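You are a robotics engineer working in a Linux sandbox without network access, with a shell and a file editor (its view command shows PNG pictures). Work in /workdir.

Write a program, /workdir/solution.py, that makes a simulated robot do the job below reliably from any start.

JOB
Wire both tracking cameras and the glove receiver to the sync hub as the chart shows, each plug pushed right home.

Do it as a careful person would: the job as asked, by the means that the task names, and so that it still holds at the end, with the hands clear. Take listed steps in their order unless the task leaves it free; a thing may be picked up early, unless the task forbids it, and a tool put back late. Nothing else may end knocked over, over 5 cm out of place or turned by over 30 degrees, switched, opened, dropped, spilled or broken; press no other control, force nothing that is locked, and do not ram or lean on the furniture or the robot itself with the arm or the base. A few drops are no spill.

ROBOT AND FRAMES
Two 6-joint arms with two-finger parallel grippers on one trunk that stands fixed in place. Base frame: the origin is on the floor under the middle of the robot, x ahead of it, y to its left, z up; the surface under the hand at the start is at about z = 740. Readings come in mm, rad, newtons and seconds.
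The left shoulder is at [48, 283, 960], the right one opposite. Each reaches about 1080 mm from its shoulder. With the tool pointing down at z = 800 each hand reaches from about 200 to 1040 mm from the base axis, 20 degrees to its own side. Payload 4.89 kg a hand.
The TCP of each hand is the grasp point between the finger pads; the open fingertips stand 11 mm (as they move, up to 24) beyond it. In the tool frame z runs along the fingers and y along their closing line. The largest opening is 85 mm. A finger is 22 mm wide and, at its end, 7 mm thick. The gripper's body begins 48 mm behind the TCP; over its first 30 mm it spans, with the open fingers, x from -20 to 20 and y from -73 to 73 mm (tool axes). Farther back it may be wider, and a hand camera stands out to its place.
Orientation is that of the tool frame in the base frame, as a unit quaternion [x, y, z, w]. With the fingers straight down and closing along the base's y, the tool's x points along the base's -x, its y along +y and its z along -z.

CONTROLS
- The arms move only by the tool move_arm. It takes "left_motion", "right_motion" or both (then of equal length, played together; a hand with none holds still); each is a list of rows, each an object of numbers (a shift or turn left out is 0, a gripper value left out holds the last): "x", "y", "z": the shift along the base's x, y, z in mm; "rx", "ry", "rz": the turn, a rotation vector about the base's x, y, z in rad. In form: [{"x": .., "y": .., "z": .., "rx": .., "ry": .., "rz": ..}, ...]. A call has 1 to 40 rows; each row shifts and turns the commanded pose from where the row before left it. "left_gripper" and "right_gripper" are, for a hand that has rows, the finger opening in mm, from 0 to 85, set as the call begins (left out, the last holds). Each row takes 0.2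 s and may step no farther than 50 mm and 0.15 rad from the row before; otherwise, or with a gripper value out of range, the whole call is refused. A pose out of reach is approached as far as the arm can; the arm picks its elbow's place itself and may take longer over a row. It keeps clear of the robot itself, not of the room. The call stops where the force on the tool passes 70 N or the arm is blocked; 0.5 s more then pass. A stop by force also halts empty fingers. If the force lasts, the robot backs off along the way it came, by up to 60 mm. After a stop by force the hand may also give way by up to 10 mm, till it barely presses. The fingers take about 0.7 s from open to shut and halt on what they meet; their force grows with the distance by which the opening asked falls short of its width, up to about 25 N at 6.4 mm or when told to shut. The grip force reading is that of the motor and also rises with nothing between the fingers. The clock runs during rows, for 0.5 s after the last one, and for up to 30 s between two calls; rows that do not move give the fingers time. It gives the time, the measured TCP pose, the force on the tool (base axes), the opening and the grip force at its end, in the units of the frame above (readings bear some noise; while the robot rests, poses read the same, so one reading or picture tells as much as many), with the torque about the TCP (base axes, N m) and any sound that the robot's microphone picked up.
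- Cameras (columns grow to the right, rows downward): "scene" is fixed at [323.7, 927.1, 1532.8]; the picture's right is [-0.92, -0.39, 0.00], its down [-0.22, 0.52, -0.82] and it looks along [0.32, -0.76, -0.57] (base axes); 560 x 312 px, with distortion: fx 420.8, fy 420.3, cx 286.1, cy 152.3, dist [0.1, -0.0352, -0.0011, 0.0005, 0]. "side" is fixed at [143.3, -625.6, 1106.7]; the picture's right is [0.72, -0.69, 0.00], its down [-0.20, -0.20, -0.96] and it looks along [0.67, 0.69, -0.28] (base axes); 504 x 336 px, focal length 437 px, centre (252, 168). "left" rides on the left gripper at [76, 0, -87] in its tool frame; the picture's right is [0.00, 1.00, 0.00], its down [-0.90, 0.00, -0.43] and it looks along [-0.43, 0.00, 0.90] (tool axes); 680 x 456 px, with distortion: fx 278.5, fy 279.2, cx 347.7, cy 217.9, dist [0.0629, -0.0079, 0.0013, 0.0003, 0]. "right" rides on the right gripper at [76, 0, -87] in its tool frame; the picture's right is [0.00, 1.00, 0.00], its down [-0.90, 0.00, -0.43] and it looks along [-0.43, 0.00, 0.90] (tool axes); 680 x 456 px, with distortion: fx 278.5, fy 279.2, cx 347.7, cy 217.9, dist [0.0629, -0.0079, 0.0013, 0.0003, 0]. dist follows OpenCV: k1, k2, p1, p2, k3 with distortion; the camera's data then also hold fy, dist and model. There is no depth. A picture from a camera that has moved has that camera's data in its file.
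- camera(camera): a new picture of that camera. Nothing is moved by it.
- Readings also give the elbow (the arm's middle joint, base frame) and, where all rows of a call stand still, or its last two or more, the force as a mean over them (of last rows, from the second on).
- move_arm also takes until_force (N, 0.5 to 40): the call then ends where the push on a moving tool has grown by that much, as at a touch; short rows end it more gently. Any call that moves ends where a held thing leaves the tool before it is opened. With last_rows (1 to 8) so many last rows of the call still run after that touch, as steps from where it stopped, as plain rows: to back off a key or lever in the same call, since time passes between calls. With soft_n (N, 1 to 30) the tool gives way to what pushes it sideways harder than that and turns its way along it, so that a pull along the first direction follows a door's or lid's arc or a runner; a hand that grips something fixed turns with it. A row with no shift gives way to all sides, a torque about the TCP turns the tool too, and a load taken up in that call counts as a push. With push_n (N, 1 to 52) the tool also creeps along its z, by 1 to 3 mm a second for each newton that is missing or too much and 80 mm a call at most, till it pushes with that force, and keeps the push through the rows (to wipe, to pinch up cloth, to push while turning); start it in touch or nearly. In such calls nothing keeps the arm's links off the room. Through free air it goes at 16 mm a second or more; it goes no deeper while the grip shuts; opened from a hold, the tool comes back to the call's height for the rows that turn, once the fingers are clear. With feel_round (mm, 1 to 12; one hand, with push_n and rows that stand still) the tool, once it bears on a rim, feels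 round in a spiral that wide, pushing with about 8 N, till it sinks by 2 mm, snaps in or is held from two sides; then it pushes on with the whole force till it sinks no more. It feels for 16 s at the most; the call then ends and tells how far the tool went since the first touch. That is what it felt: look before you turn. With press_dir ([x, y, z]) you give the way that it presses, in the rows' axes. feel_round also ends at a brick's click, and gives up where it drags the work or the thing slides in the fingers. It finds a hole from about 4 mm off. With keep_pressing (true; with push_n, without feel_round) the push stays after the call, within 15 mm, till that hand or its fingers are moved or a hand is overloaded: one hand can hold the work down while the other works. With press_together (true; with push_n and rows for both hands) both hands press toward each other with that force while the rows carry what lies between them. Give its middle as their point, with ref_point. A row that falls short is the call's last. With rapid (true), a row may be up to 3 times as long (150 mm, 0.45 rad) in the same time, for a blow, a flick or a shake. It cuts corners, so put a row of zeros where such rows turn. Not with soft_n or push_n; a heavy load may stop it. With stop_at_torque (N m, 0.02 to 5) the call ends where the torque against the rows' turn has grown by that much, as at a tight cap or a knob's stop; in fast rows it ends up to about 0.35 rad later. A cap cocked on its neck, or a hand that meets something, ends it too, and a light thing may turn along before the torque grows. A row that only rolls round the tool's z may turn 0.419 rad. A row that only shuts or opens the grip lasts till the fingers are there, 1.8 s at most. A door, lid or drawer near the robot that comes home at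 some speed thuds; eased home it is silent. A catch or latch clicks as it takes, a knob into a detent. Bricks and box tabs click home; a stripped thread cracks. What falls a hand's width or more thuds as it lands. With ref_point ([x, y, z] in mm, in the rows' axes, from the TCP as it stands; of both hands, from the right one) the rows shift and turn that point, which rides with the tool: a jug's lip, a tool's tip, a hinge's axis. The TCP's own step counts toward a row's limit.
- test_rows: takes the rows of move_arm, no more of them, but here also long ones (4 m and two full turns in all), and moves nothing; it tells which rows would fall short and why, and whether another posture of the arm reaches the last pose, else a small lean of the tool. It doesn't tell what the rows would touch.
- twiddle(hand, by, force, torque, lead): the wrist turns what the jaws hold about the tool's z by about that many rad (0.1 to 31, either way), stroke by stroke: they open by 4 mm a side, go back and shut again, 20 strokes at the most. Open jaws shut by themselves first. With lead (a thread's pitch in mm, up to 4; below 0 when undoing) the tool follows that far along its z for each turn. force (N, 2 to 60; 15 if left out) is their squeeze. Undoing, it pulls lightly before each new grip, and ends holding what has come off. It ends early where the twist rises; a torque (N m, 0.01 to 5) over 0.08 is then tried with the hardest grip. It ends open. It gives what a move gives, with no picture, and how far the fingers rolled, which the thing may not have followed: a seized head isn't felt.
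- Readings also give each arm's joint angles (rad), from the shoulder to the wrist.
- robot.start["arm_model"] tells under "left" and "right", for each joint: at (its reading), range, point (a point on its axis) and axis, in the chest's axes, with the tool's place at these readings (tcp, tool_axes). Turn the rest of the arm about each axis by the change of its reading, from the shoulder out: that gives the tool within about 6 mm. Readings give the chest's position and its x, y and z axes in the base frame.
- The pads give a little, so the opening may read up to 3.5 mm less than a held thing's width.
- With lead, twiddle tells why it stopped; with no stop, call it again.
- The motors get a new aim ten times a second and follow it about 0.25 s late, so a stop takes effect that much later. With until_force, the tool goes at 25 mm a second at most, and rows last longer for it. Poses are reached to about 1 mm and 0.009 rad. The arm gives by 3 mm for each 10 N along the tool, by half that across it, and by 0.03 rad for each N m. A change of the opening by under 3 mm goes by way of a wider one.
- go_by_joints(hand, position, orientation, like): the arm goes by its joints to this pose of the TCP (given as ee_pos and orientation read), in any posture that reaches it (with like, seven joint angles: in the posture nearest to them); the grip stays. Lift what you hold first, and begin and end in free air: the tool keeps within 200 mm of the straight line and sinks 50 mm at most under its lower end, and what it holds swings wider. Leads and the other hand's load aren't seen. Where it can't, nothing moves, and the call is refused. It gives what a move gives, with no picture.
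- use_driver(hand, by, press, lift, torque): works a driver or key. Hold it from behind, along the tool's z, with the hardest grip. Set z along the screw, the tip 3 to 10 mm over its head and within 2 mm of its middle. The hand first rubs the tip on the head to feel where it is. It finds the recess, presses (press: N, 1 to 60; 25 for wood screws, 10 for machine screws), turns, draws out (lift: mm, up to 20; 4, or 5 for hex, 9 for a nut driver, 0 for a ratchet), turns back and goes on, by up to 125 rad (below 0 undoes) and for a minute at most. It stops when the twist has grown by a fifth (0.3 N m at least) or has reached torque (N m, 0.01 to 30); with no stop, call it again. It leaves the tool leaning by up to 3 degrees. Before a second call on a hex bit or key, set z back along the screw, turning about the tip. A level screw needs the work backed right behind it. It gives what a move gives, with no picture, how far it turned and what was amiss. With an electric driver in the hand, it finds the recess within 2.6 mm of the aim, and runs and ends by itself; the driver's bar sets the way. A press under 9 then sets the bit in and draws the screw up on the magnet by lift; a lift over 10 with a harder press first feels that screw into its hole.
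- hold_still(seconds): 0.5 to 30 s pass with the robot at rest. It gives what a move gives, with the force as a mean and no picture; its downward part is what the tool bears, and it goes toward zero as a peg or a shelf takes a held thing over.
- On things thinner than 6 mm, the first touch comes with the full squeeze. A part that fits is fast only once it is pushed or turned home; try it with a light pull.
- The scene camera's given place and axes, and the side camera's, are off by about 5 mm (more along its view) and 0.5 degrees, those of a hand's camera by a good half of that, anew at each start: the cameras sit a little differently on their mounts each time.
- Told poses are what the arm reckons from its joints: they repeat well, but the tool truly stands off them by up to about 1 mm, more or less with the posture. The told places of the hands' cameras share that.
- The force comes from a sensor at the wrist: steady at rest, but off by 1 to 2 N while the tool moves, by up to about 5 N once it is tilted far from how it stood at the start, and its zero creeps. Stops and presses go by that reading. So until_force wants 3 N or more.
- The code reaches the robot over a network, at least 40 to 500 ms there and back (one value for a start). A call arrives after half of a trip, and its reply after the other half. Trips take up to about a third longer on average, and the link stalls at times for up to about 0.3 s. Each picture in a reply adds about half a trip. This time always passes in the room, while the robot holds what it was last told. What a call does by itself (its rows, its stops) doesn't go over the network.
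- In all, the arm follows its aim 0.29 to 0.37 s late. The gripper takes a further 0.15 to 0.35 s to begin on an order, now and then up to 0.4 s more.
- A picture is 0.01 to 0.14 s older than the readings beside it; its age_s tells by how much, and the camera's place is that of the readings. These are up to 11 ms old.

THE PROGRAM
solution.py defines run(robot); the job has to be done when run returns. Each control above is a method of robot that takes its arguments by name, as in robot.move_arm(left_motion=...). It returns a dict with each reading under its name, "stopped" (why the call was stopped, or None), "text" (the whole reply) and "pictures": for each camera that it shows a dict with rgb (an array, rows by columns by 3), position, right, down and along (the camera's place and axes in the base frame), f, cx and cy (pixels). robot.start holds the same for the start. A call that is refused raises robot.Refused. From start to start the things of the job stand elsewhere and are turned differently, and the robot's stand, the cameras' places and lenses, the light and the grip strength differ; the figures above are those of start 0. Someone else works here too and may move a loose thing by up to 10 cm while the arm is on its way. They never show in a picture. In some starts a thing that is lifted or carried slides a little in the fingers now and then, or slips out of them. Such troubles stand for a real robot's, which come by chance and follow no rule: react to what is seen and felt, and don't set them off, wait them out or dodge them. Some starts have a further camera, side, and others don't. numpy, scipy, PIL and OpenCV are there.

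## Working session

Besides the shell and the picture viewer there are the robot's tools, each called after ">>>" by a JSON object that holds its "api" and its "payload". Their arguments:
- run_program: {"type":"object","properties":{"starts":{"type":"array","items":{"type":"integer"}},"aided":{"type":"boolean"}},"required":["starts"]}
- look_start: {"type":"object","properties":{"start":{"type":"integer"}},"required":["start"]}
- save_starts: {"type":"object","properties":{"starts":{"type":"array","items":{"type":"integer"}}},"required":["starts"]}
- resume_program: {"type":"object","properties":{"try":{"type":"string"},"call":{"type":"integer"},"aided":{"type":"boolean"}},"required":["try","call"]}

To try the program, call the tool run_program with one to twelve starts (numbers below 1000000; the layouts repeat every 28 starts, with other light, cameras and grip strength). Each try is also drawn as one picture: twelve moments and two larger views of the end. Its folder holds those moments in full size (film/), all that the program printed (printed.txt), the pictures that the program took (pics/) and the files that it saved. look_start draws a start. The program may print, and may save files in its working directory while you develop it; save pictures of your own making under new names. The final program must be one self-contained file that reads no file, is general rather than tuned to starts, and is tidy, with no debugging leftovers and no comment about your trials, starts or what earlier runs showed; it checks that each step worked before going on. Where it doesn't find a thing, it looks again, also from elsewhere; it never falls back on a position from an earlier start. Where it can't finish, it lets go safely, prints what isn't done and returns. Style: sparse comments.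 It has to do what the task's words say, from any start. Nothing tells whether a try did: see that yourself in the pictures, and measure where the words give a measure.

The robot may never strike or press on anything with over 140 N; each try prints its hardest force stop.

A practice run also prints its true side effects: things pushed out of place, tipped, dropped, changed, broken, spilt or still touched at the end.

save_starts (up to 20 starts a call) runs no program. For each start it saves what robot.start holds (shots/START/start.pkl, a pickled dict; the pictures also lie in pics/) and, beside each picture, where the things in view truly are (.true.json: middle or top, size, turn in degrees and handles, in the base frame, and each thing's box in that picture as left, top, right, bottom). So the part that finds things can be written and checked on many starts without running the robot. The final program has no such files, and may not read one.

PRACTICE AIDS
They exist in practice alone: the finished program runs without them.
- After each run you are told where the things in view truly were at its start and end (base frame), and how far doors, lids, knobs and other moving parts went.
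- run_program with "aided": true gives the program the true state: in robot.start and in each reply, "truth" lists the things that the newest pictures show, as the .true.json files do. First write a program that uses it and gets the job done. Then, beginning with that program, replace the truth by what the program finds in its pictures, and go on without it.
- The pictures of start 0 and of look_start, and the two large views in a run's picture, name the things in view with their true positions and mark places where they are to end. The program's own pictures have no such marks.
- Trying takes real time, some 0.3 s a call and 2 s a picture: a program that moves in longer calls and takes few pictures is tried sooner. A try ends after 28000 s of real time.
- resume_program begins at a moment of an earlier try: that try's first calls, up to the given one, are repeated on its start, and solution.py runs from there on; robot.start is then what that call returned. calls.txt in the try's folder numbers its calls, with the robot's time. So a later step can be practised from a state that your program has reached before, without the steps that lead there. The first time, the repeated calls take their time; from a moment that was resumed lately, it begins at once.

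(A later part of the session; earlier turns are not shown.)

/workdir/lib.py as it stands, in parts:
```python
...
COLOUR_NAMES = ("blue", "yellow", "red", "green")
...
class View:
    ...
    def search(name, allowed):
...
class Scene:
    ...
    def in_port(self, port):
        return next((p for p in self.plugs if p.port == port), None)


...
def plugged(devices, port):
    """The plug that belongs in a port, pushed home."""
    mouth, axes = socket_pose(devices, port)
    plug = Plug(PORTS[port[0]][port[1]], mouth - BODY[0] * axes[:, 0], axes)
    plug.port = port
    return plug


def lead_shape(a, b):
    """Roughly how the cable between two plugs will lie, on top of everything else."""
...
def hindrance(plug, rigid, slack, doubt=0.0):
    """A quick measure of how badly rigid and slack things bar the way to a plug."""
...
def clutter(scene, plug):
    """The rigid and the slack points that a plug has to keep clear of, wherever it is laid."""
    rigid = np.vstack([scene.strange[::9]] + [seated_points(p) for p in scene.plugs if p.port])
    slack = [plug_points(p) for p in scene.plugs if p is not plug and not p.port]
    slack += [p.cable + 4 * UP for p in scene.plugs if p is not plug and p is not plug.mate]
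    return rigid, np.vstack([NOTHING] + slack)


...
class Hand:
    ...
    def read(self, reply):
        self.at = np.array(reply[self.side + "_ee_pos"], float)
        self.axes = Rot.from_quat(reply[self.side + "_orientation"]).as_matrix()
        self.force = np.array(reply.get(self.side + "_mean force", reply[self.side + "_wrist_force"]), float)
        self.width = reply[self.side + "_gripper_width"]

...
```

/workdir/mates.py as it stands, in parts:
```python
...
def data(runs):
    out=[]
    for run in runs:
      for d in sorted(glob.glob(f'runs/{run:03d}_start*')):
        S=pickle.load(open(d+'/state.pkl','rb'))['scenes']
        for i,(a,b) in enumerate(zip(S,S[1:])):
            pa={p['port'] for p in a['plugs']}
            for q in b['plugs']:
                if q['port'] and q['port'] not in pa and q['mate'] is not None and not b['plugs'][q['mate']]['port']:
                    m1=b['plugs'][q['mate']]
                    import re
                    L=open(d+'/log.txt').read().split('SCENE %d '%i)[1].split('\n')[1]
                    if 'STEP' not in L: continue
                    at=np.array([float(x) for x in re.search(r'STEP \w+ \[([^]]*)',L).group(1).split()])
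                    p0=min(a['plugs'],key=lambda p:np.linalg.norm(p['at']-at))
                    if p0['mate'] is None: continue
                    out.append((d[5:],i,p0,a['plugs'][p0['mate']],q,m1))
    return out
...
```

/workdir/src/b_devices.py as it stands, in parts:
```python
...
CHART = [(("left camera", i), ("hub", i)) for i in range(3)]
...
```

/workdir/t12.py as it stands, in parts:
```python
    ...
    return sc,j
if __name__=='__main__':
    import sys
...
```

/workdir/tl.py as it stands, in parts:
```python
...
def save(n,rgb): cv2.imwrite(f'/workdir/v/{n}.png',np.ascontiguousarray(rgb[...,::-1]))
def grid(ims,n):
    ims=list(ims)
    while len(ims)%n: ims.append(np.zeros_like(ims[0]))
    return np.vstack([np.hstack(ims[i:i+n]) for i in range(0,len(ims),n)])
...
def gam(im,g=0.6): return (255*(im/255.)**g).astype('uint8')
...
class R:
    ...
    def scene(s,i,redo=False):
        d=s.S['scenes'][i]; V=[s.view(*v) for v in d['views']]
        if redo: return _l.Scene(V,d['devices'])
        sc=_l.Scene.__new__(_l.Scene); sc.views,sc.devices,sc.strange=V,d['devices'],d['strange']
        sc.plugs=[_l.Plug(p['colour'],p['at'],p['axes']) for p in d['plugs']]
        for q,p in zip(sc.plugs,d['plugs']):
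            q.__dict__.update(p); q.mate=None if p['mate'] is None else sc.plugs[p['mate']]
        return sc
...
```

View /workdir/v/a.png

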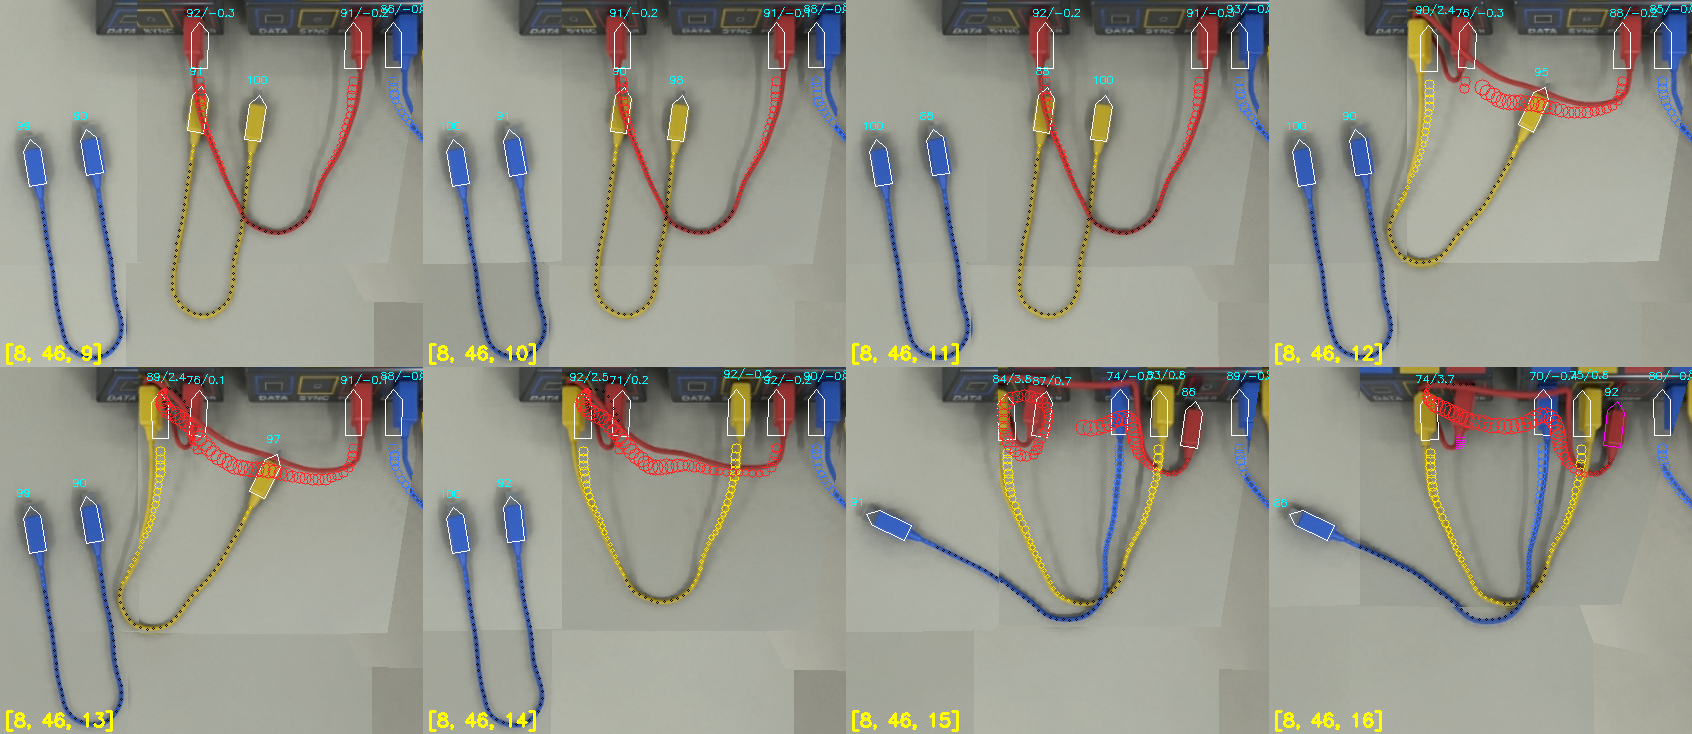

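```bash
cd /workdir && cat > pc.py <<'E'
# python pc.py ncols run:start:call ...  picture of the hand taken at or after a call
from tl import *
import sys,glob
ims=[]
for a in sys.argv[2:]:
    b=a.split(':'); d=f'runs/{int(b[0]):03d}_start{b[1]}'
    calls=[int(l.split()[0]) for l in open(d+'/calls.txt') if l.strip().endswith('camera')]
    r=R(int(b[0]),int(b[1])); i=next(k for k,c in enumerate(calls) if c>=int(b[2]))
    im=gam(cv2.imread(r.files[i])[...,::-1],.75)
    im=np.ascontiguousarray(im[::-1,::-1][:380,90:-90]); cv2.putText(im,f'{b[1]}:{calls[i]}',(5,370),0,.6,(255,255,0),2); ims.append(im)
save('a',grid(ims,int(sys.argv[1])))
E
sed -n '/SCENE 11/,/SCENE 12/p;/SCENE 14/,/SCENE 15/p' runs/008_start46/log.txt | cut -c1-130;  sed -n '/SCENE 15/,/SCENE 16/p;/SCENE 20/,/SCENE 21/p' runs/008_start38/log.txt | cut -c1-130; python pc.py 4 8:46:{337,339,341,344,417,420,428,430} 8:38:{442,444,545,551}
```

```text
[335 1114s] SCENE 11 plugs 14 unpaired 0 gaps [-0.45 -0.09  0.09 -0.33 -0.22 -0.26 -0.09 -0.34 -0.22 -0.39]
[335 1115s] STEP yellow [826.93 261.91 747.5 ] -8 ('left camera', 1) ('l', 4.8, 25, ([[-6.  , 20.  ,  9.82],  [-6.  ,  0.  ,  9.82
[337 1122s]   fit 43 (161, 'left') d [ 0.21 -0.92 -0.02] [ 0.06  0.05 -0.4 ] in tool [-6.66 -1.23 73.07] 0.87
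[338 1131s]    mv l [818.4 262.5 766.1] [ 0.28 -0.16 -0.24] F [-0.6 -0.2  0.7] w 24.8 
[339 1133s]   fit 44 (162, 'left') d [0. 0. 0.] [0. 0. 0.] in tool [-6.12 -0.24 19.63] 0.87
[340 1139s]    mv l [818.4 262.6 766.3] [0.  0.1 0.2] F [-0.57 -0.31  0.59] w 15.2 
[341 1140s]   fit 45 (163, 'left') d [ 0.23  0.71 -0.05] [-0.05  0.34  0.31] in tool [-6.43  0.71 19.97] 0.99
[342 1152s]    mv l [813.8 246.1 814.5] [-0.36 -0.94 -0.05] F [-0.89 -0.57 -0.67] w 15.2 
[343 1169s]    mv l [856.3 296.  788.9] [ 0.05  0.77 -0.04] F [-1.17 -0.42  0.78] w 14.7 
[344 1171s]   fit 46 (164, 'left') d [ 0.09  0.01 -0.01] [ 0.04  0.05 -0.12] in tool [-6.52  0.72 19.99] 1.0
[345 1180s]    mv l [865.3 295.1 788.9] [-0.46 -0.27 -0.28] F [-3.69 -0.15 -0.12] w 14.7 
[345 1180s] entered 4.04 2.52 side [ 4.04 -0.27 -0.28] [-2.52  0.27 -0.9 ]
[346 1189s]    mv l [874.2 295.2 788.8] [-5.44 -0.17 -0.38] F [-21.68   0.33   2.98] w 14.7 
[347 1193s]    mv l [875.8 294.9 788.3] [-6.34 -0.47 -0.88] F [-22.76   0.41   1.59] w 15.2 
[348 1197s]    mv l [875.6 294.9 787.9] [-1.2  -0.47 -1.28] F [-8.1 -0.2 -0.9] w 14.7 
[348 1197s] NOSNAP ('left camera', 1)
[349 1203s]    mv l [875.3 295.1 788.2] [-1.5  -0.27 -0.98] F [-0.48  0.31  0.53] w 20.7 
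[350 1207s]    mv l [872.8 294.7 891.5] [ 1.69 -0.41  1.5 ] F [-0.1 -0.6 -0.2] w 21.2 
[362 1230s] SCENE 12 plugs 14 unpaired 0 gaps [-0.46 -0.19  0.    2.39 -0.17 -0.34 -0.27 -0.25 -0.3  -0.38 -0.47]
[411 1407s] SCENE 14 plugs 14 unpaired 0 gaps [-0.49 -0.2   2.54 -0.2  -0.07 -0.22 -0.21 -0.21 -0.1   0.16 -0.27 -0.36]
[411 1407s] STEP blue [788.78 358.24 747.5 ] 6 ('hub', 0) ('l', 0.1, 25, ([[-2.  ,  0.  , -4.58]]), ([-2.,  0.]))
[413 1414s]   fit 53 (195, 'left') d [-0.23 -0.25 -0.02] [-0.01  0.05  0.3 ] in tool [-2.86 -0.82 72.67] 1.0
[414 1416s]    mv l [783.2 358.8 766.2] [-0.43  0.95 -0.14] F [-0.3 -0.1  0.2] w 24.8 
[415 1417s]   fit 54 (196, 'left') d [0. 0. 0.] [0. 0. 0.] in tool [-2.69 -1.16 19.08] 1.0
[416 1419s]    mv l [783.1 358.8 766.5] [-0.1  0.   0.3] F [-0.51 -0.14  0.64] w 15.2 
[417 1420s]   fit 55 (197, 'left') d [ 0.43  0.68 -0.02] [-0.02  0.05  0.07] in tool [-3.3   0.68 19.77] 0.98
[418 1426s]    mv l [781.3 357.6 813.9] [ 0.19 -0.98 -0.82] F [-0.4  -0.15 -0.39] w 14.7 
[419 1454s]    mv l [861.7 194.7 789.1] [0.27 1.31 0.07] F [-0.51  0.27  0.52] w 14.7 
[420 1455s]   fit 56 (198, 'left') d [ 0.07  0.02 -0.  ] [-0.03  0.02 -0.01] in tool [-3.36  0.7  19.79] 0.91
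[421 1466s]    mv l [870.  193.1 788.9] [-0.91 -0.39 -0.22] F [-4.07  0.21  0.52] w 14.7 
[421 1466s] entered 3.59 3.56 side [ 3.59 -0.39 -0.22] [-3.56 -0.06  0.  ]
[422 1473s]    mv l [879.4 192.9 789.1] [-3.46 -0.59 -0.02] F [-13.67   1.09   2.18] w 14.7 ['heard: snap']
[423 1479s]    mv l [879.6 192.8 789.1] [-5.76 -0.69 -0.02] F [-20.26   2.2    3.22] w 14.7 
[424 1482s]    mv l [879.4 192.9 788.9] [-1.2  -0.59 -0.22] F [-3.9 -1.  -0.2] w 14.7 
[424 1482s] SNAP ('hub', 0)
[425 1487s]    mv l [880.4 193.5 789.6] [-0.2   0.01  0.48] F [-1.53  0.19 -0.18] w 20.7 
[426 1496s]    mv l [874.  195.6 878.4] [ -1.95   2.16 -11.6 ] F [ -4.6   5.4 -19.8] w 20.5 
[427 1501s]    mv l [827.4 193.1 966.6] [ 2.14 -2.54 11.6 ] F [-0.1 -0.3  0.4] w 85.1 ['heard: pop']
[427 1501s]    mv r [ 824.7 -244.2  955.4] [-0.56  0.16  0.4 ] F [-0.8  0.1  0.4] w 85.1 ['heard: pop']
[438 1521s] SCENE 15 plugs 14 unpaired 0 gaps [-0.51 -0.04 -0.67 -0.11 -0.31  3.82  0.79 -0.28  0.12  0.69 -0.41 -0.46]
[433 1387s] SCENE 15 plugs 14 unpaired 0 gaps [0.33 0.58 0.74 0.51 0.6  0.39 1.   0.48 0.59 0.27 0.78 0.43 0.08]
[433 1388s] BLOCKED red [ 851.95 -141.93  747.5 ]
[433 1388s] DRAG [[ 772.58 -167.75  740.8 ]] [-72.56  -5.97   0.  ] 9.6
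[435 1396s]    mv r [ 773.3 -167.8  764.7] [ 0.72 -0.05  0.1 ] F [-0.3 -0.3  0.1] w 13.6 
[436 1400s]    mv r [ 773.4 -167.8  764.7] [0.1 0.  0. ] F [-0.19 -0.8  -0.2 ] w 3.2 
[437 1406s]    mv r [ 746.9 -169.7  768.2] [46.06  4.07  0.5 ] F [ 0.5 -0.2  1. ] w 3.2 ['stopped in row 5 (right hand): the force
[438 1410s]    mv r [ 747.8 -170.   767.8] [ 0.9 -0.3 -0.4] F [ 0.34 -0.22  0.29] w 9.6 
[439 1415s]    mv r [ 747.7 -170.1  890.1] [-0.5   0.18  0.1 ] F [ 0.3  0.2 -0.1] w 9.6 ['heard: pop']
[451 1434s] SCENE 16 plugs 14 unpaired 0 gaps [0.3  0.3  0.51 0.53 0.43 0.22 0.8  0.43 0.44 0.07 0.62]
[543 1689s] SCENE 20 plugs 14 unpaired 0 gaps [ 0.13  0.8   1.03  0.49  0.88  0.67  0.33  0.43  0.41  0.68  0.21 -0.17  0.33]
[543 1690s] STEP red [ 751.99 -117.17  747.5 ] 63 ('hub', 5) ('r', 4.8, 21, ([[40.  , -9.  ,  7.32],  [40.  ,  0.  ,  7.32],  [40.
[545 1699s]   fit 66 (256, 'right') d [-0.3  -0.02 -0.02] [0.02 0.05 0.14] in tool [-1.9  -0.48 73.28] 1.0
[546 1714s]    mv r [ 755.3 -115.2  767. ] [5.51 6.24 0.44] F [ 2.5 -0.1  0.9] w 20.8 ['stopped in row 32 (right hand): the force 
[547 1720s]    mv r [ 755.  -114.8  767.1] [-0.3  0.4  0.1] F [2.52 0.39 0.76] w 28.0 
[548 1733s]    mv r [ 758.6 -121.   877.8] [  7.05   0.12 -12.2 ] F [ 33.1   4.9 -27.3] w 25.2 
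[548 1733s] SETBACK the fingers met something on the way in
[549 1740s]    mv l [798.4 408.6 979.8] [-0.13 -0.08 -0.19] F [-1.2  0.7  0.5] w 84.8 ['heard: pop']
[549 1740s]    mv r [785.8 -34.2 992.5] [-8.69 -0.75 12.51] F [-0.5 -0.2 -0.5] w 85.2 ['heard: pop']
[560 1756s] SCENE 21 plugs 14 unpaired 0 gaps [ 0.47  0.6   2.95  3.01  0.41  1.52  0.61  0.23  0.95 -0.07 -0.21  0.23]
```

View /workdir/v/a.png

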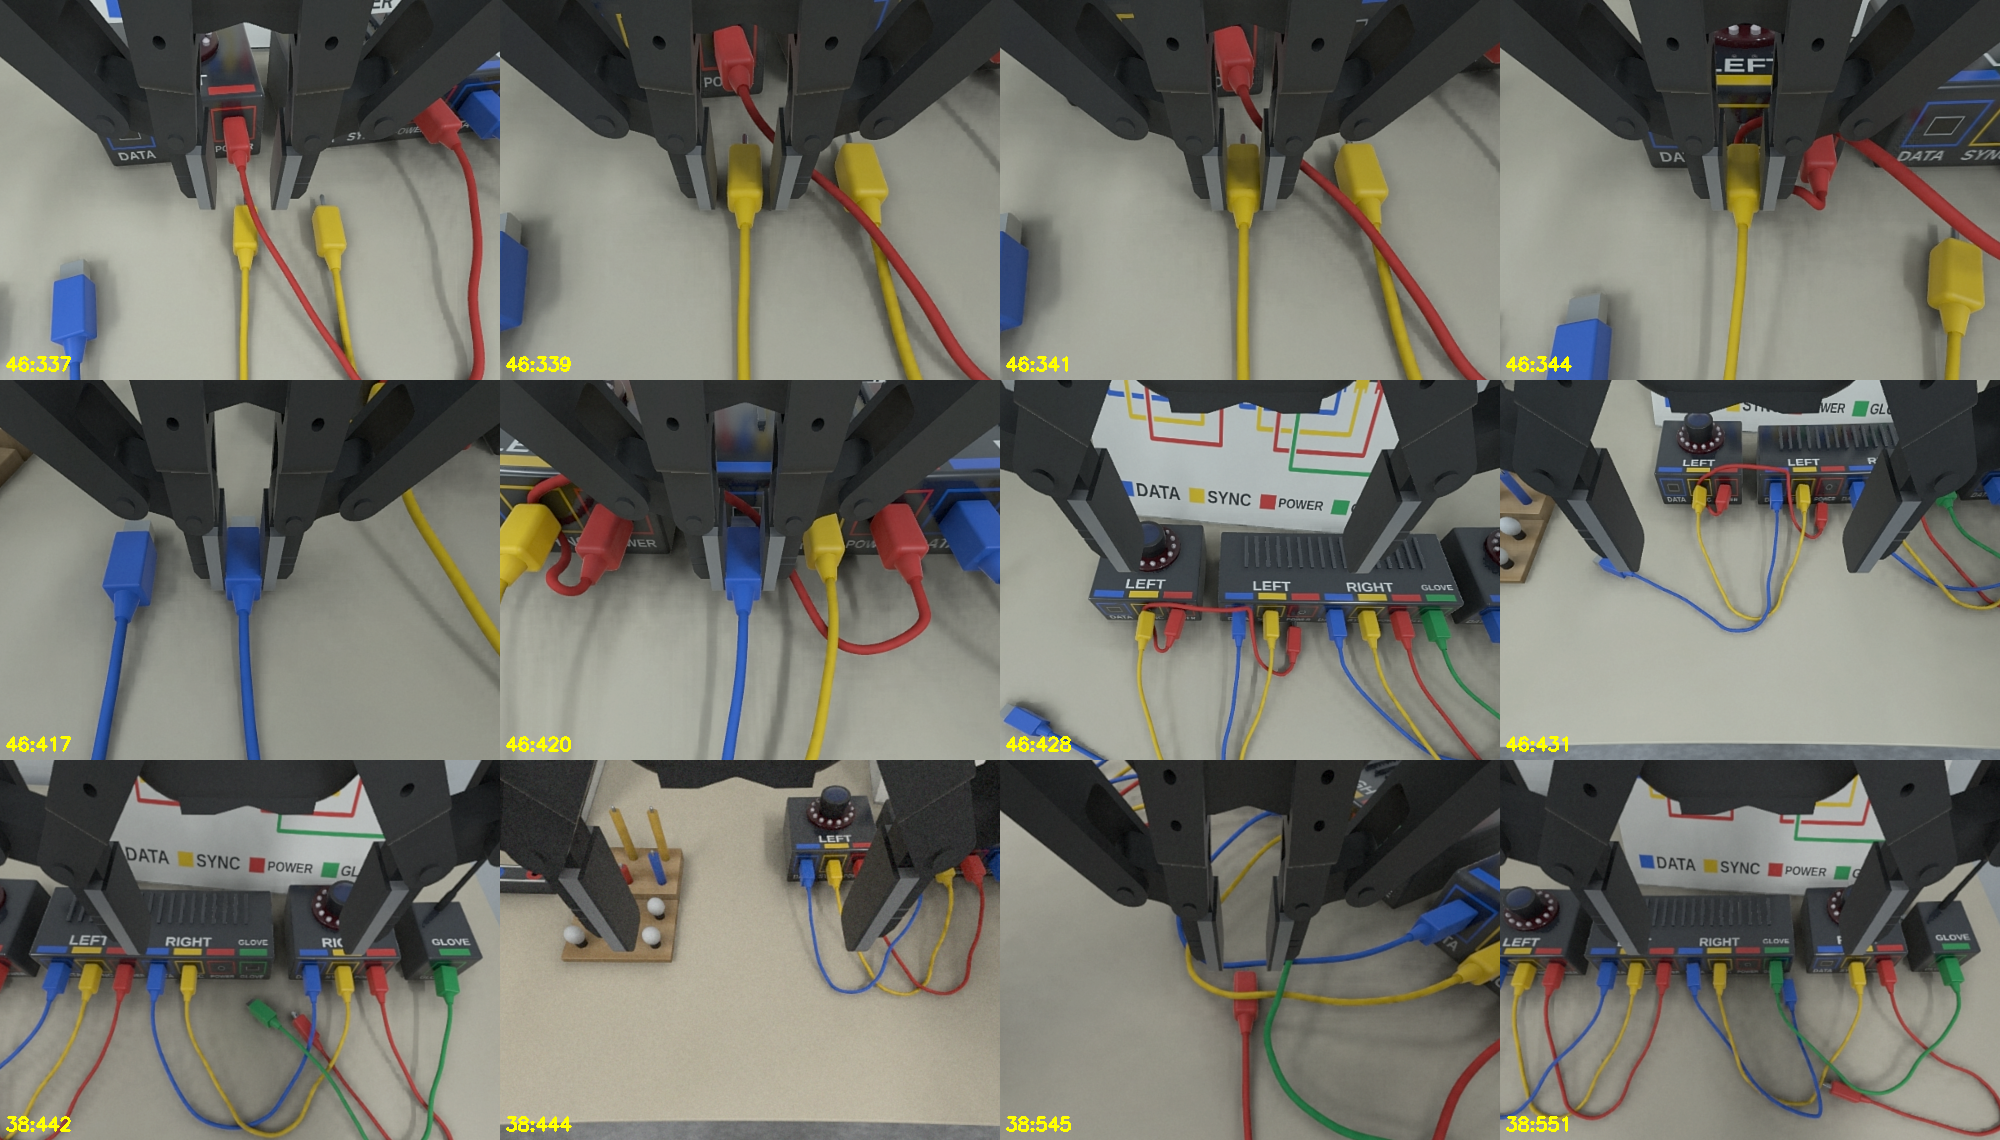

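```bash
cd /workdir && cat > t16.py <<'E'
from tl import *
from lib import *
import re,sys,glob
R.view=lambda s,*a:None
def events(r):
    ev={};i=-1
    for l in open(r.d+'/log.txt'):
        m=re.match(r'\[\d+ \d+s\] ([A-Z].*)',l)
        if not m: continue
        t=m.group(1)
        if t.startswith('SCENE'): i+=1; ev[i]=[]
        else: ev[i].append(t)
    return ev
def at(t): return np.array(re.search(r'\[([^\]]*)\]',t).group(1).split(),float)
def hind(sc,p): return hindrance(p,*clutter(sc,p))
if __name__=='__main__':
  for run in map(int,sys.argv[1:]):
    for d in sorted(glob.glob(f'runs/{run:03d}_start*')):
        st=int(d.split('start')[1]); r=R(run,st); ev=events(r); S=[r.scene(i) for i in range(len(r.S['scenes']))]; done=set()
        for i,e in ev.items():
            if not e or not e[0].startswith(('STEP','BLOCKED')): continue
            hard=e[0].startswith('BLOCKED') or e[0].count('],')>0
            if not hard: continue
            p=min(S[i].plugs,key=lambda p:np.linalg.norm(p.at-at(e[0]))); k=i;q=p
            while k>0 and hind(S[k],q)>2.2:
                k-=1; last=q
                c=[x for x in S[k].plugs if x.colour==q.colour and not x.port and not (ev[k] and ev[k][0].startswith('STEP') and 'SNAP' in ev[k][-1] and np.linalg.norm(x.at-at(ev[k][0]))<1)]
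                if not c: break
                q=min(c,key=lambda x:np.linalg.norm(x.at-q.at))
            if (k,id(q)) in done: continue
            done.add((k,id(q)))
            print(f'{run}:{st}:{k}->{i}',COLOUR_NAMES[p.colour],q.at[:2].round(),p.at[:2].round(),'h %.1f->%.1f'%(hind(S[k],q),hind(S[i],p)),'| by',re.sub(r'\.\d+','',ev[k][0].split(" ('l',")[0].split(" ('r',")[0])[:52],'|',e[-1][:30])
E
python t16.py 7 8
```

```text
7:12:14->15 yellow [810. -42.] [810. -42.] h 3.0->3.0 | by STEP blue [826  -12 751 ] 60 ('right camera', 0) | NOSNAP ('hub', 4)
7:19:2->4 yellow [730. 191.] [740. 197.] h 0.0->2.7 | by STEP red [853 228 747 ] -27 ('hub', 2) | SNAP ('left camera', 1)
7:20:4->10 yellow [747.   9.] [779.  38.] h 1.2->3.0 | by MOVE red [865 -30 747 ] -25 [819  -2 747 ] | SETBACK the fingers met someth
7:20:11->14 green [ 725. -109.] [748. -18.] h 2.1->2.5 | by STEP yellow [782  38 747 ] 55 ('hub', 4) | SETBACK the fingers did not sh
7:20:17->17 blue [810. 384.] [810. 384.] h 0.0->0.0 | by STEP blue [809 384 747 ] 28 ('hub', 0) | SNAP ('hub', 0)
7:26:1->3 blue [768. -34.] [769. -37.] h 0.2->2.5 | by STEP yellow [ 807 -131  747 ] -12 ('right camera', 1 | SETBACK the fingers met someth
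7:4:0->9 red [ 817. -176.] [ 817. -176.] h 0.0->3.0 | by STEP yellow [ 839  -126  747 ] 3 ('right camera', 1) | SNAP ('hub', 5)
7:4:0->12 green [ 746. -211.] [ 814. -191.] h 2.5->3.0 | by STEP yellow [ 839  -126  747 ] 3 ('right camera', 1) | SETBACK the fingers met someth
7:4:5->13 blue [676. 204.] [777. 206.] h 0.0->3.0 | by STEP yellow [752  168 747 ] -26 ('hub', 1) | SETBACK the fingers did not sh
7:8:1->9 yellow [752. -74.] [752. -74.] h 0.8->2.4 | by STEP blue [822  16  747 ] 37 ('hub', 3) | SETBACK the fingers met someth
7:9:6->7 yellow [812. -69.] [812. -69.] h 0.0->2.7 | by STEP red [ 800 -209  747 ] -50 ('right camera', 2) | SNAP ('hub', 4)
7:9:15->15 blue [798. 278.] [798. 278.] h 0.0->0.0 | by STEP blue [797 278 747 ] 25 ('hub', 0) | SETBACK the plug does not sit 
7:9:16->16 blue [795. 274.] [795. 274.] h 0.0->0.0 | by STEP blue [795 273 747 ] 50 ('hub', 0) | SNAP ('hub', 0)
8:33:8->12 blue [773.  28.] [778.   5.] h 0.0->3.0 | by STEP yellow [814 -24.  747] -19 ('hub', 4) | SNAP ('right camera', 0)
8:34:4->9 blue [ 778. -137.] [ 790. -161.] h 0.0->3.0 | by STEP yellow [ 795 -233  747] 33 ('right camera', 1) | SNAP ('right camera', 0)
8:34:0->12 red [749. -31.] [749. -31.] h 3.0->3.0 | by STEP yellow [821  73  747 ] 19 ('hub', 1) | DRAG [[706.74 -31.1  740.8 ]] 
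8:35:1->3 yellow [789. 183.] [789. 183.] h 1.7->2.6 | by STEP red [863  82 747 ] -21 ('hub', 2) | SETBACK the plug does not sit 
8:35:9->11 yellow [818. -67.] [821. -64.] h 0.8->4.5 | by STEP green [ 759 -272  747 ] -5 ('hub', 6) | SNAP ('hub', 4)
8:35:0->13 blue [830. -34.] [830. -35.] h 3.0->5.3 | by STEP red [832 121 747 ] 21 ('left camera', 2) | DRAG [[753.24 -25.05 740.8 ]] 
8:35:0->15 blue [837. -14.] [747.   6.] h 3.0->3.0 | by STEP red [832 121 747 ] 21 ('left camera', 2) | SETBACK the fingers met someth
8:38:3->14 red [ 812. -162.] [ 874. -143.] h 0.0->11.1 | by STEP yellow [ 762 -120  747 ] -60 ('right camera', 1 | DRAG [[ 719.86 -159.59  740.8 
8:38:20->25 blue [869. -91.] [870. -90.] h 10.4->10.3 | by STEP red [ 751 -117  747 ] 63 ('hub', 5) | DRAG [[ 770.1  -104.94  751.05
8:41:2->11 yellow [812. 216.] [812. 216.] h 0.0->3.0 | by STEP red [836 141 747 ] -20 ('left camera', 2) | SNAP ('hub', 1)
8:42:10->12 red [ 750. -161.] [ 747. -187.] h 1.4->3.0 | by STEP yellow [ 845 -128  747 ] 4 ('hub', 4) | SNAP ('right camera', 2)
8:44:2->13 blue [715. 250.] [738. 188.] h 0.0->3.0 | by STEP yellow [841 212 747 ] 0 ('left camera', 1) | SETBACK the fingers met someth
8:44:13->15 red [808. 240.] [808. 240.] h 3.0->3.0 | by STEP blue [738 188 747 ] -4 ('hub', 0) | SNAP ('left camera', 2)
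8:46:4->7 yellow [776.  37.] [784.  36.] h 0.0->3.0 | by STEP blue [867  16 747 ] 4 ('right camera', 0) | SNAP ('hub', 4)
8:46:0->11 yellow [827. 262.] [827. 262.] h 0.0->3.0 | by STEP red [862 170 747 ] -8 ('left camera', 2) | NOSNAP ('left camera', 1)
8:49:4->8 blue [770. -43.] [772. -46.] h 0.0->2.8 | by STEP yellow [869 -90 747 ] -3 ('right camera', 1) | SETBACK the fingers met someth
8:50:2->5 yellow [765. 188.] [765. 184.] h 0.0->2.5 | by STEP red [845 134 747 ] 25 ('left camera', 2) | SETBACK the fingers did not sh
8:50:0->9 blue [817. -37.] [818. -35.] h 3.0->3.0 | by STEP yellow [786 -86 747 ] 24 ('hub', 4) | DRAG [[754.82 -21.84 751.06]] 
8:50:0->10 blue [809. -55.] [795. -41.] h 3.0->2.5 | by STEP yellow [786 -86 747 ] 24 ('hub', 4) | SNAP ('right camera', 0)
8:50:8->12 red [ 766. -173.] [ 767. -173.] h 0.0->3.0 | by STEP green [ 850 -258  747 ] -6 ('hub', 6) | DRAG [[ 732.95 -148.14  740.88
8:50:17->17 blue [921. 327.] [921. 327.] h 0.0->0.0 | by BLOCKED blue [920 326 747 ] | DRAG [[873.34 328.7  740.8 ]] 
```

```bash
cd /workdir && python - <<'E'
import glob,re
out=[]
for d in sorted(glob.glob('runs/00[78]_start*')):
    L=open(d+'/log.txt').read().split('\n')
    for i,l in enumerate(L):
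        if re.search(r'\] (STEP|MOVE)',l): step=l; si=i
        if 'SETBACK' in l and 'no longer' not in l and 'held back' not in l:
            mv=next(x for x in L[si:i] if 'mv' in x)
            c=int(step[1:].split()[0]); out.append(f"{int(d[5:8])}:{d.split('start')[1]}:{c+2}")
            print(out[-1],re.sub(r'\.\d*| ','',step[step.index("', ",step.rindex("('")):]),'|',re.sub(r' +',' ',mv[mv.index('] [')+1:])[:60],'|',l.split('SETBACK')[1][:25])
open('v/l.txt','w').write(' '.join(out))
E
python - <<'E'
import re
s=open('/workdir/pc.py').read().replace('[:380,90:-90]','[90:390,170:-170]').replace('(5,370)','(5,292)')
open('/workdir/pc.py','w').write(s)
E
python pc.py 6 $(cat v/l.txt)
```

```text
7:20:312 ',3,25,([[-2,26,9],[-2,-0,9],[-2,-0,-4]]),([-2,-0])) |  [ 1.46 0. 13.24] F [-0.1 0.5 1.6] w 25.2 ['stopped in row 2 |  the fingers met somethin
7:20:409 ',7,25,([[-36,-9,8],[-36,-0,8],[-36,-0,-3],[-6,-0,-3]]),([-70,-0])) |  [-0.72 0.03 -0.08] F [-0.8 0.4 -0.3] w 24.9  |  the fingers did not shut
7:26:128 ',3,25,([[20,-0,-4],[-2,-0,-4]]),([-2,-0])) |  [21.98 -1.28 4.65] F [ 0.3 -0.7 1.7] w 24.7 ['stopped in ro |  the fingers met somethin
7:4:311 ',2,25,([[-2,0,-1]]),([-10,0])) |  [-0.23 -0.24 -0.33] F [-0.5 -0.6 -0.3] w 25.2  |  a cable runs between the
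7:4:355 ',4,25,([[-5,-32,9],[-5,-0,9],[-6,-0,-4]]),([-2,-0])) |  [ 0.65 -0.43 11.78] F [-0.5 -1.8 0.5] w 25.6 ['stopped in r |  the fingers met somethin
7:4:372 ',5,25,([[-31,-9,9],[-31,-0,9],[-32,-0,-2],[-2,0,-4]]),([-2,8])) |  [-0.85 0.09 -0.14] F [-0.6 0.3 0.3] w 25.6  |  the fingers did not shut
7:4:467 ',6,25,([[-6,-32,9],[-6,0,9],[-6,0,-4]]),([-2,-8])) |  [-0.03 -0.43 12.97] F [ 0.7 -1. 0.7] w 25.2 ['stopped in ro |  the fingers met somethin
7:8:291 ',3,25,([[20,-0,-4],[-2,-0,-4]]),([-2,-0])) |  [22.24 -1.12 2.09] F [-1.5 0.3 2.5] w 25.6 ['stopped in row |  the fingers met somethin
7:9:433 ',4,25,([[16,32,9],[16,0,9],[16,0,-4],[-2,0,-4]]),([-2,-0])) |  [0.92 0.24 0.36] F [ 0.9 0.7 -0.1] w 25.2  |  the plug does not sit we
8:35:130 ',3,25,([[20,0,-4],[-2,0,-4]]),([-2,-0])) |  [ 0.02 -0.37 -0.28] F [ 0.1 -0.3 0.8] w 24.8  |  the plug does not sit we
8:35:406 ',11,21,([[-10,-0,-1]]),([-18,0])) |  [-1.02 -0.14 5. ] F [ 1.1 -0.9 -1.3] w 21.2 ['stopped in ro |  the fingers met somethin
8:35:423 ',12,19,([[-10,9,11],[-10,0,11],[-10,0,-3]]),([-18,0])) |  [-0.32 -0.09 8.27] F [ 0.5 -0.8 0.7] w 18.8 ['stopped in ro |  the fingers met somethin
8:38:545 ',4,21,([[40,-9,7],[40,0,7],[40,0,-4],[-2,0,-4]]),([-2,0])) |  [5.51 6.24 0.44] F [ 2.5 -0.1 0.9] w 20.8 ['stopped in row  |  the fingers met somethin
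8:42:338 ',3,25,([[-6,-0,0]]),([-10,-8])) |  [-1.01 -0.37 -0.29] F [ 0.5 -0.5 -0.2] w 25.1  |  a cable runs between the
8:42:408 ',5,21,([[-6,26,9],[-6,-0,9],[-5,-0,-4]]),([-26,0])) |  [0.21 0.9 5.48] F [1.3 0.8 2. ] w 21.4 ['stopped in row 24  |  the fingers met somethin
8:44:392 ',5,21,([[43,-20,7],[43,0,7],[43,0,-4],[1,0,-4]]),([-2,0])) |  [12.07 -0.53 0.28] F [-0.2 0.2 0.6] w 20.8 ['stopped in row |  the fingers met somethin
8:44:458 ',7,25,([[30,26,8],[30,0,8],[30,0,-3],[-2,0,-3]]),([-2,32])) |  [ 8.98 -30.18 2.49] F [0.9 1. 3.1] w 25.1 ['stopped in row  |  the fingers met somethin
8:44:475 ',7,25,([[-40,-32,7],[-40,-0,7],[-40,-0,-4],[-10,-0,-4]]),([-2,-0])) |  [-4.33 19.85 2.27] F [ 0.2 -0.2 2.8] w 25.1 ['stopped in ro |  the fingers met somethin
8:49:260 ',3,25,([[36,0,-4],[-2,0,-4]]),([-2,-0])) |  [31.14 5.67 1.96] F [-1.2 0. 2.6] w 25.2 ['stopped in row 2 |  the fingers met somethin
8:50:179 ',3,25,([[20,0,-4],[-2,0,-4]]),([-2,-0])) |  [-0.01 -0.55 0.78] F [ 0.6 -0.5 0.4] w 25.2  |  the fingers did not shut
8:51:306 ',1,21,([[1,0,-4]]),([-2,-0])) |  [-1.73 0.6 13.06] F [ 0.1 -0.2 2.6] w 21.3 ['stopped in row |  the fingers met somethin
```

View /workdir/v/a.png

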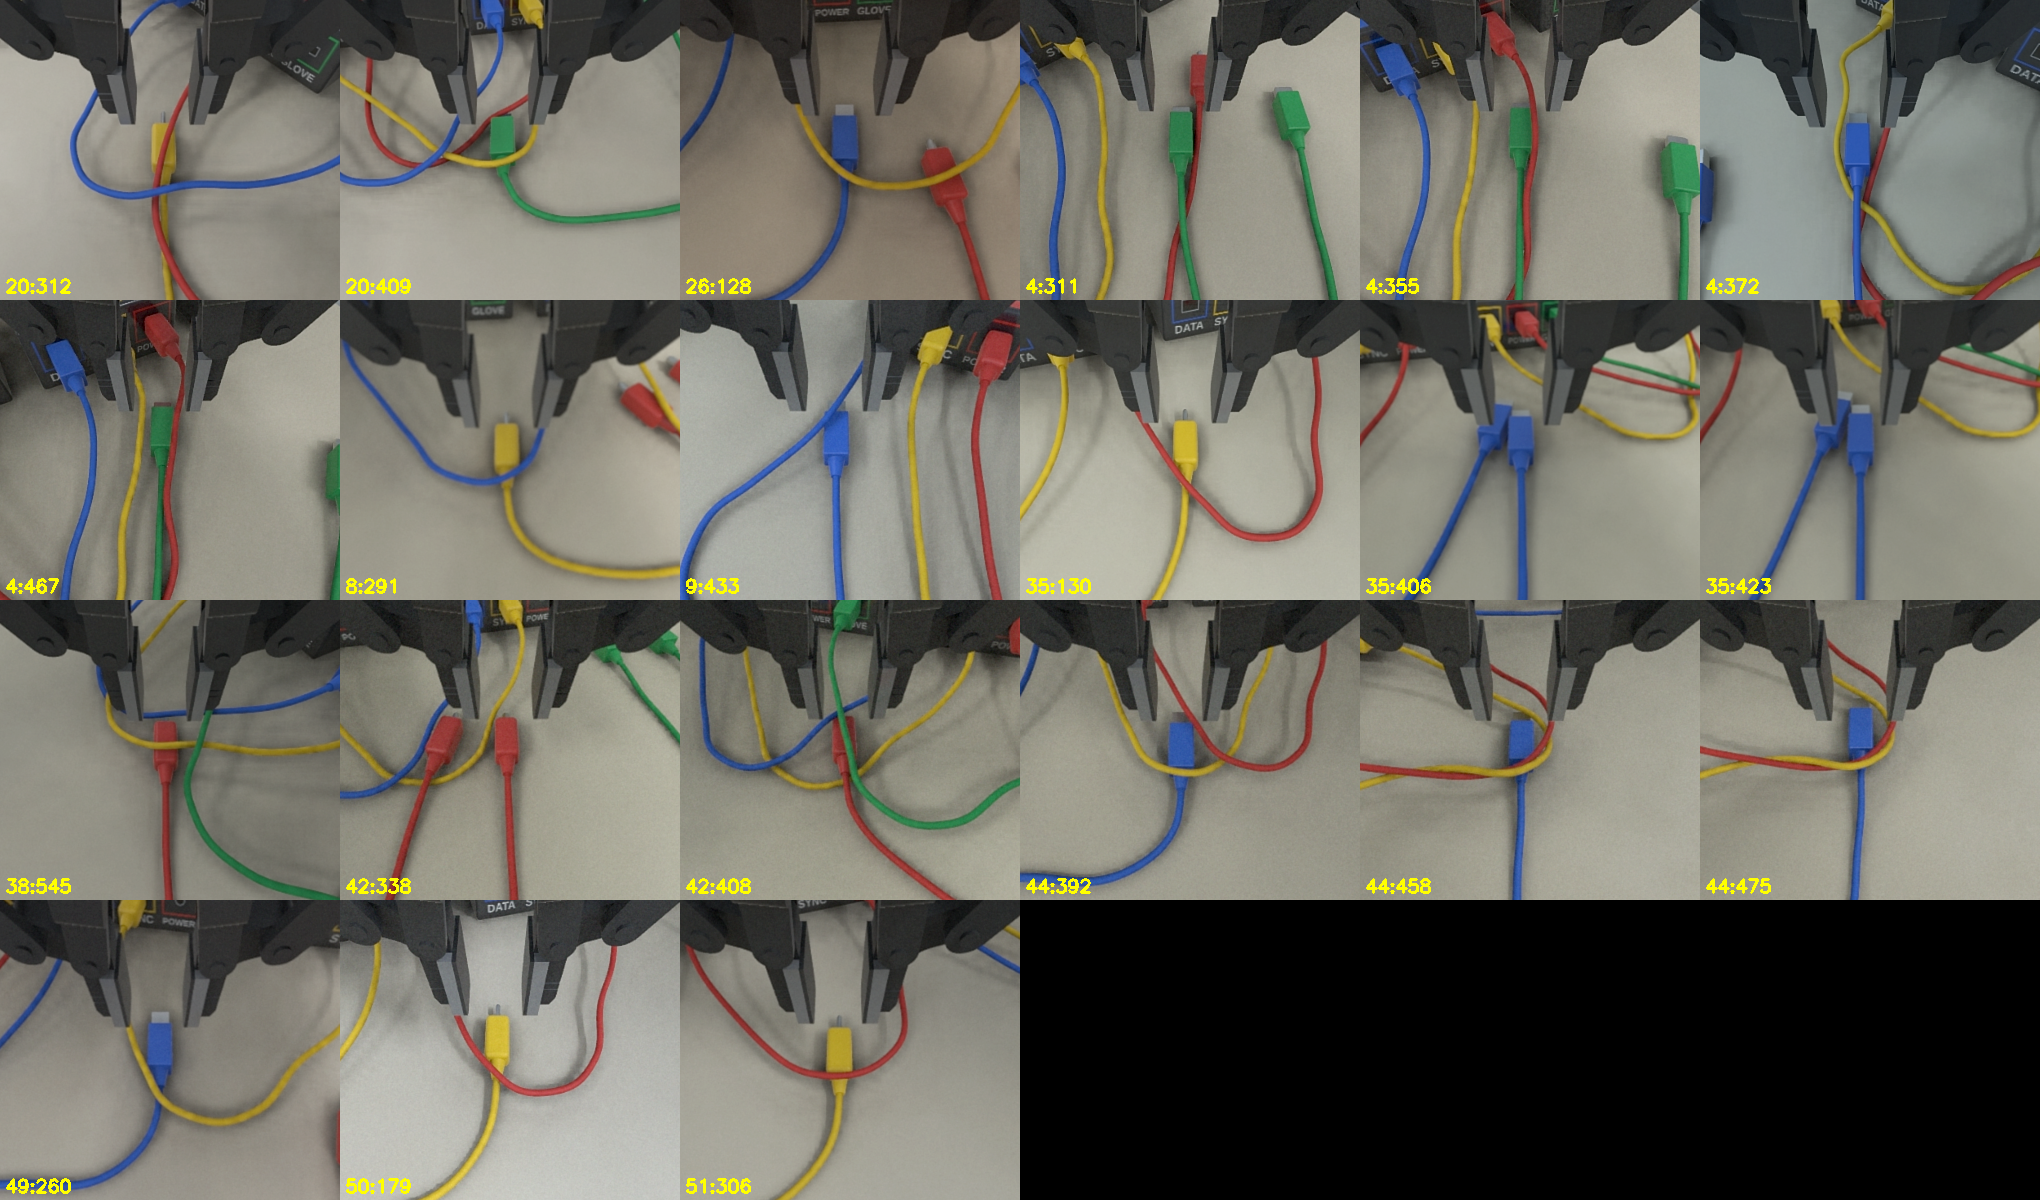

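```bash
cd /workdir && cat > t17.py <<'E'
from t16 import *
ims=[np.full((480,620,3),255,'uint8') for _ in range(3)]; side=np.full((140,1860,3),255,'uint8')
for run in (7,8):
    for d in sorted(glob.glob(f'runs/{run:03d}_start*')):
        st=int(d.split('start')[1]); r=R(run,st); ev=events(r); S=[r.scene(i) for i in range(len(r.S['scenes']))]
        for n,(a,b) in enumerate(CHART):
            k=next((k for k,s in enumerate(S) if s.in_port(a) and s.in_port(b)),None)
            if k is None or not S[k].in_port(a).mate: continue
            A,B=S[k].in_port(a),S[k].in_port(b); mid=(A.at[1]+B.at[1])/2
            sg=1 if S[k-1].in_port(a) else -1   # first-plugged end drawn on the left
            T=lambda c:np.c_[310-sg*(c[:,1]-mid)*2.4,(880-c[:,0])*2.4].astype(np.int32)
            cv2.polylines(ims[n//3],[T(A.cable)],False,(60,60,60),1,cv2.LINE_AA)
            cv2.polylines(ims[n//3],[T(lead_shape(plugged(S[k].devices,a),plugged(S[k].devices,b)))],False,(255,0,0),2)
            c=A.cable[::sg]; s=np.r_[0,np.cumsum(np.linalg.norm(np.diff(c,axis=0),axis=1))]
            cv2.polylines(side,[np.c_[620*(n//3)+s*1.8,135-(c[:,2]-740)*2.4].astype(np.int32)],False,(60,60,60),1,cv2.LINE_AA)
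        for i,e in ev.items():
            if e and e[0].startswith('MOVE') and i+1<len(S):
                a=at(e[0]); g=at(e[0][e[0].index(']')+1:]); p=min(S[i].plugs,key=lambda p:np.linalg.norm(p.at-a))
                q=min((x for x in S[i+1].plugs if x.colour==p.colour),key=lambda p:np.linalg.norm(p.at-g))
                print(run,st,i,'move',(g-a)[:2].round(),'err',(q.at-g)[:2].round(),'mate at',(p.mate.at-a)[:2].round(),'tied' if p.mate.port else ('shift',(q.mate.at-p.mate.at)[:2].round(),round(np.degrees(q.mate.yaw-p.mate.yaw))))
save('a',np.vstack([grid(ims,3),side]))
E
python t17.py
```

```text
7 1 0 move [ 5. 14.] err [-0. -0.] mate at [ 18. -49.] ('shift', array([0., 0.]), -3)
7 12 1 move [-14.   7.] err [4. 2.] mate at [ 10. -66.] tied
7 15 2 move [ -8. -35.] err [ 1. -0.] mate at [-11.  37.] ('shift', array([ 1., -0.]), 1)
7 2 1 move [-31.   0.] err [ 9. -2.] mate at [13. 69.] tied
7 20 4 move [-45.  28.] err [1. 1.] mate at [-22. -47.] ('shift', array([-1.,  1.]), 7)
7 4 4 move [-34. -21.] err [ 0. -0.] mate at [-13.  50.] ('shift', array([-2., -0.]), -5)
8 35 7 move [-37.  -7.] err [4. 3.] mate at [-27.  45.] ('shift', array([ -9., -12.]), 2)
8 38 1 move [-32. -21.] err [ 6. -1.] mate at [22. 55.] tied
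8 41 5 move [-23.   0.] err [-1.  0.] mate at [ 40. 170.] tied
8 42 6 move [-15.  -7.] err [2. 1.] mate at [-6. 52.] ('shift', array([-0., -0.]), 0)
8 45 0 move [-76. -77.] err [ 8. -7.] mate at [11. 50.] ('shift', array([-1., -2.]), 7)
8 46 2 move [-39.  56.] err [4. 3.] mate at [ -4. -52.] ('shift', array([0., 0.]), 0)
8 49 0 move [-14.  91.] err [ 1. -0.] mate at [-20. -48.] ('shift', array([ 0., -0.]), -1)
8 51 2 move [-17. -91.] err [ 2. -0.] mate at [ 8. 51.] ('shift', array([ 1., -3.]), 15)
```

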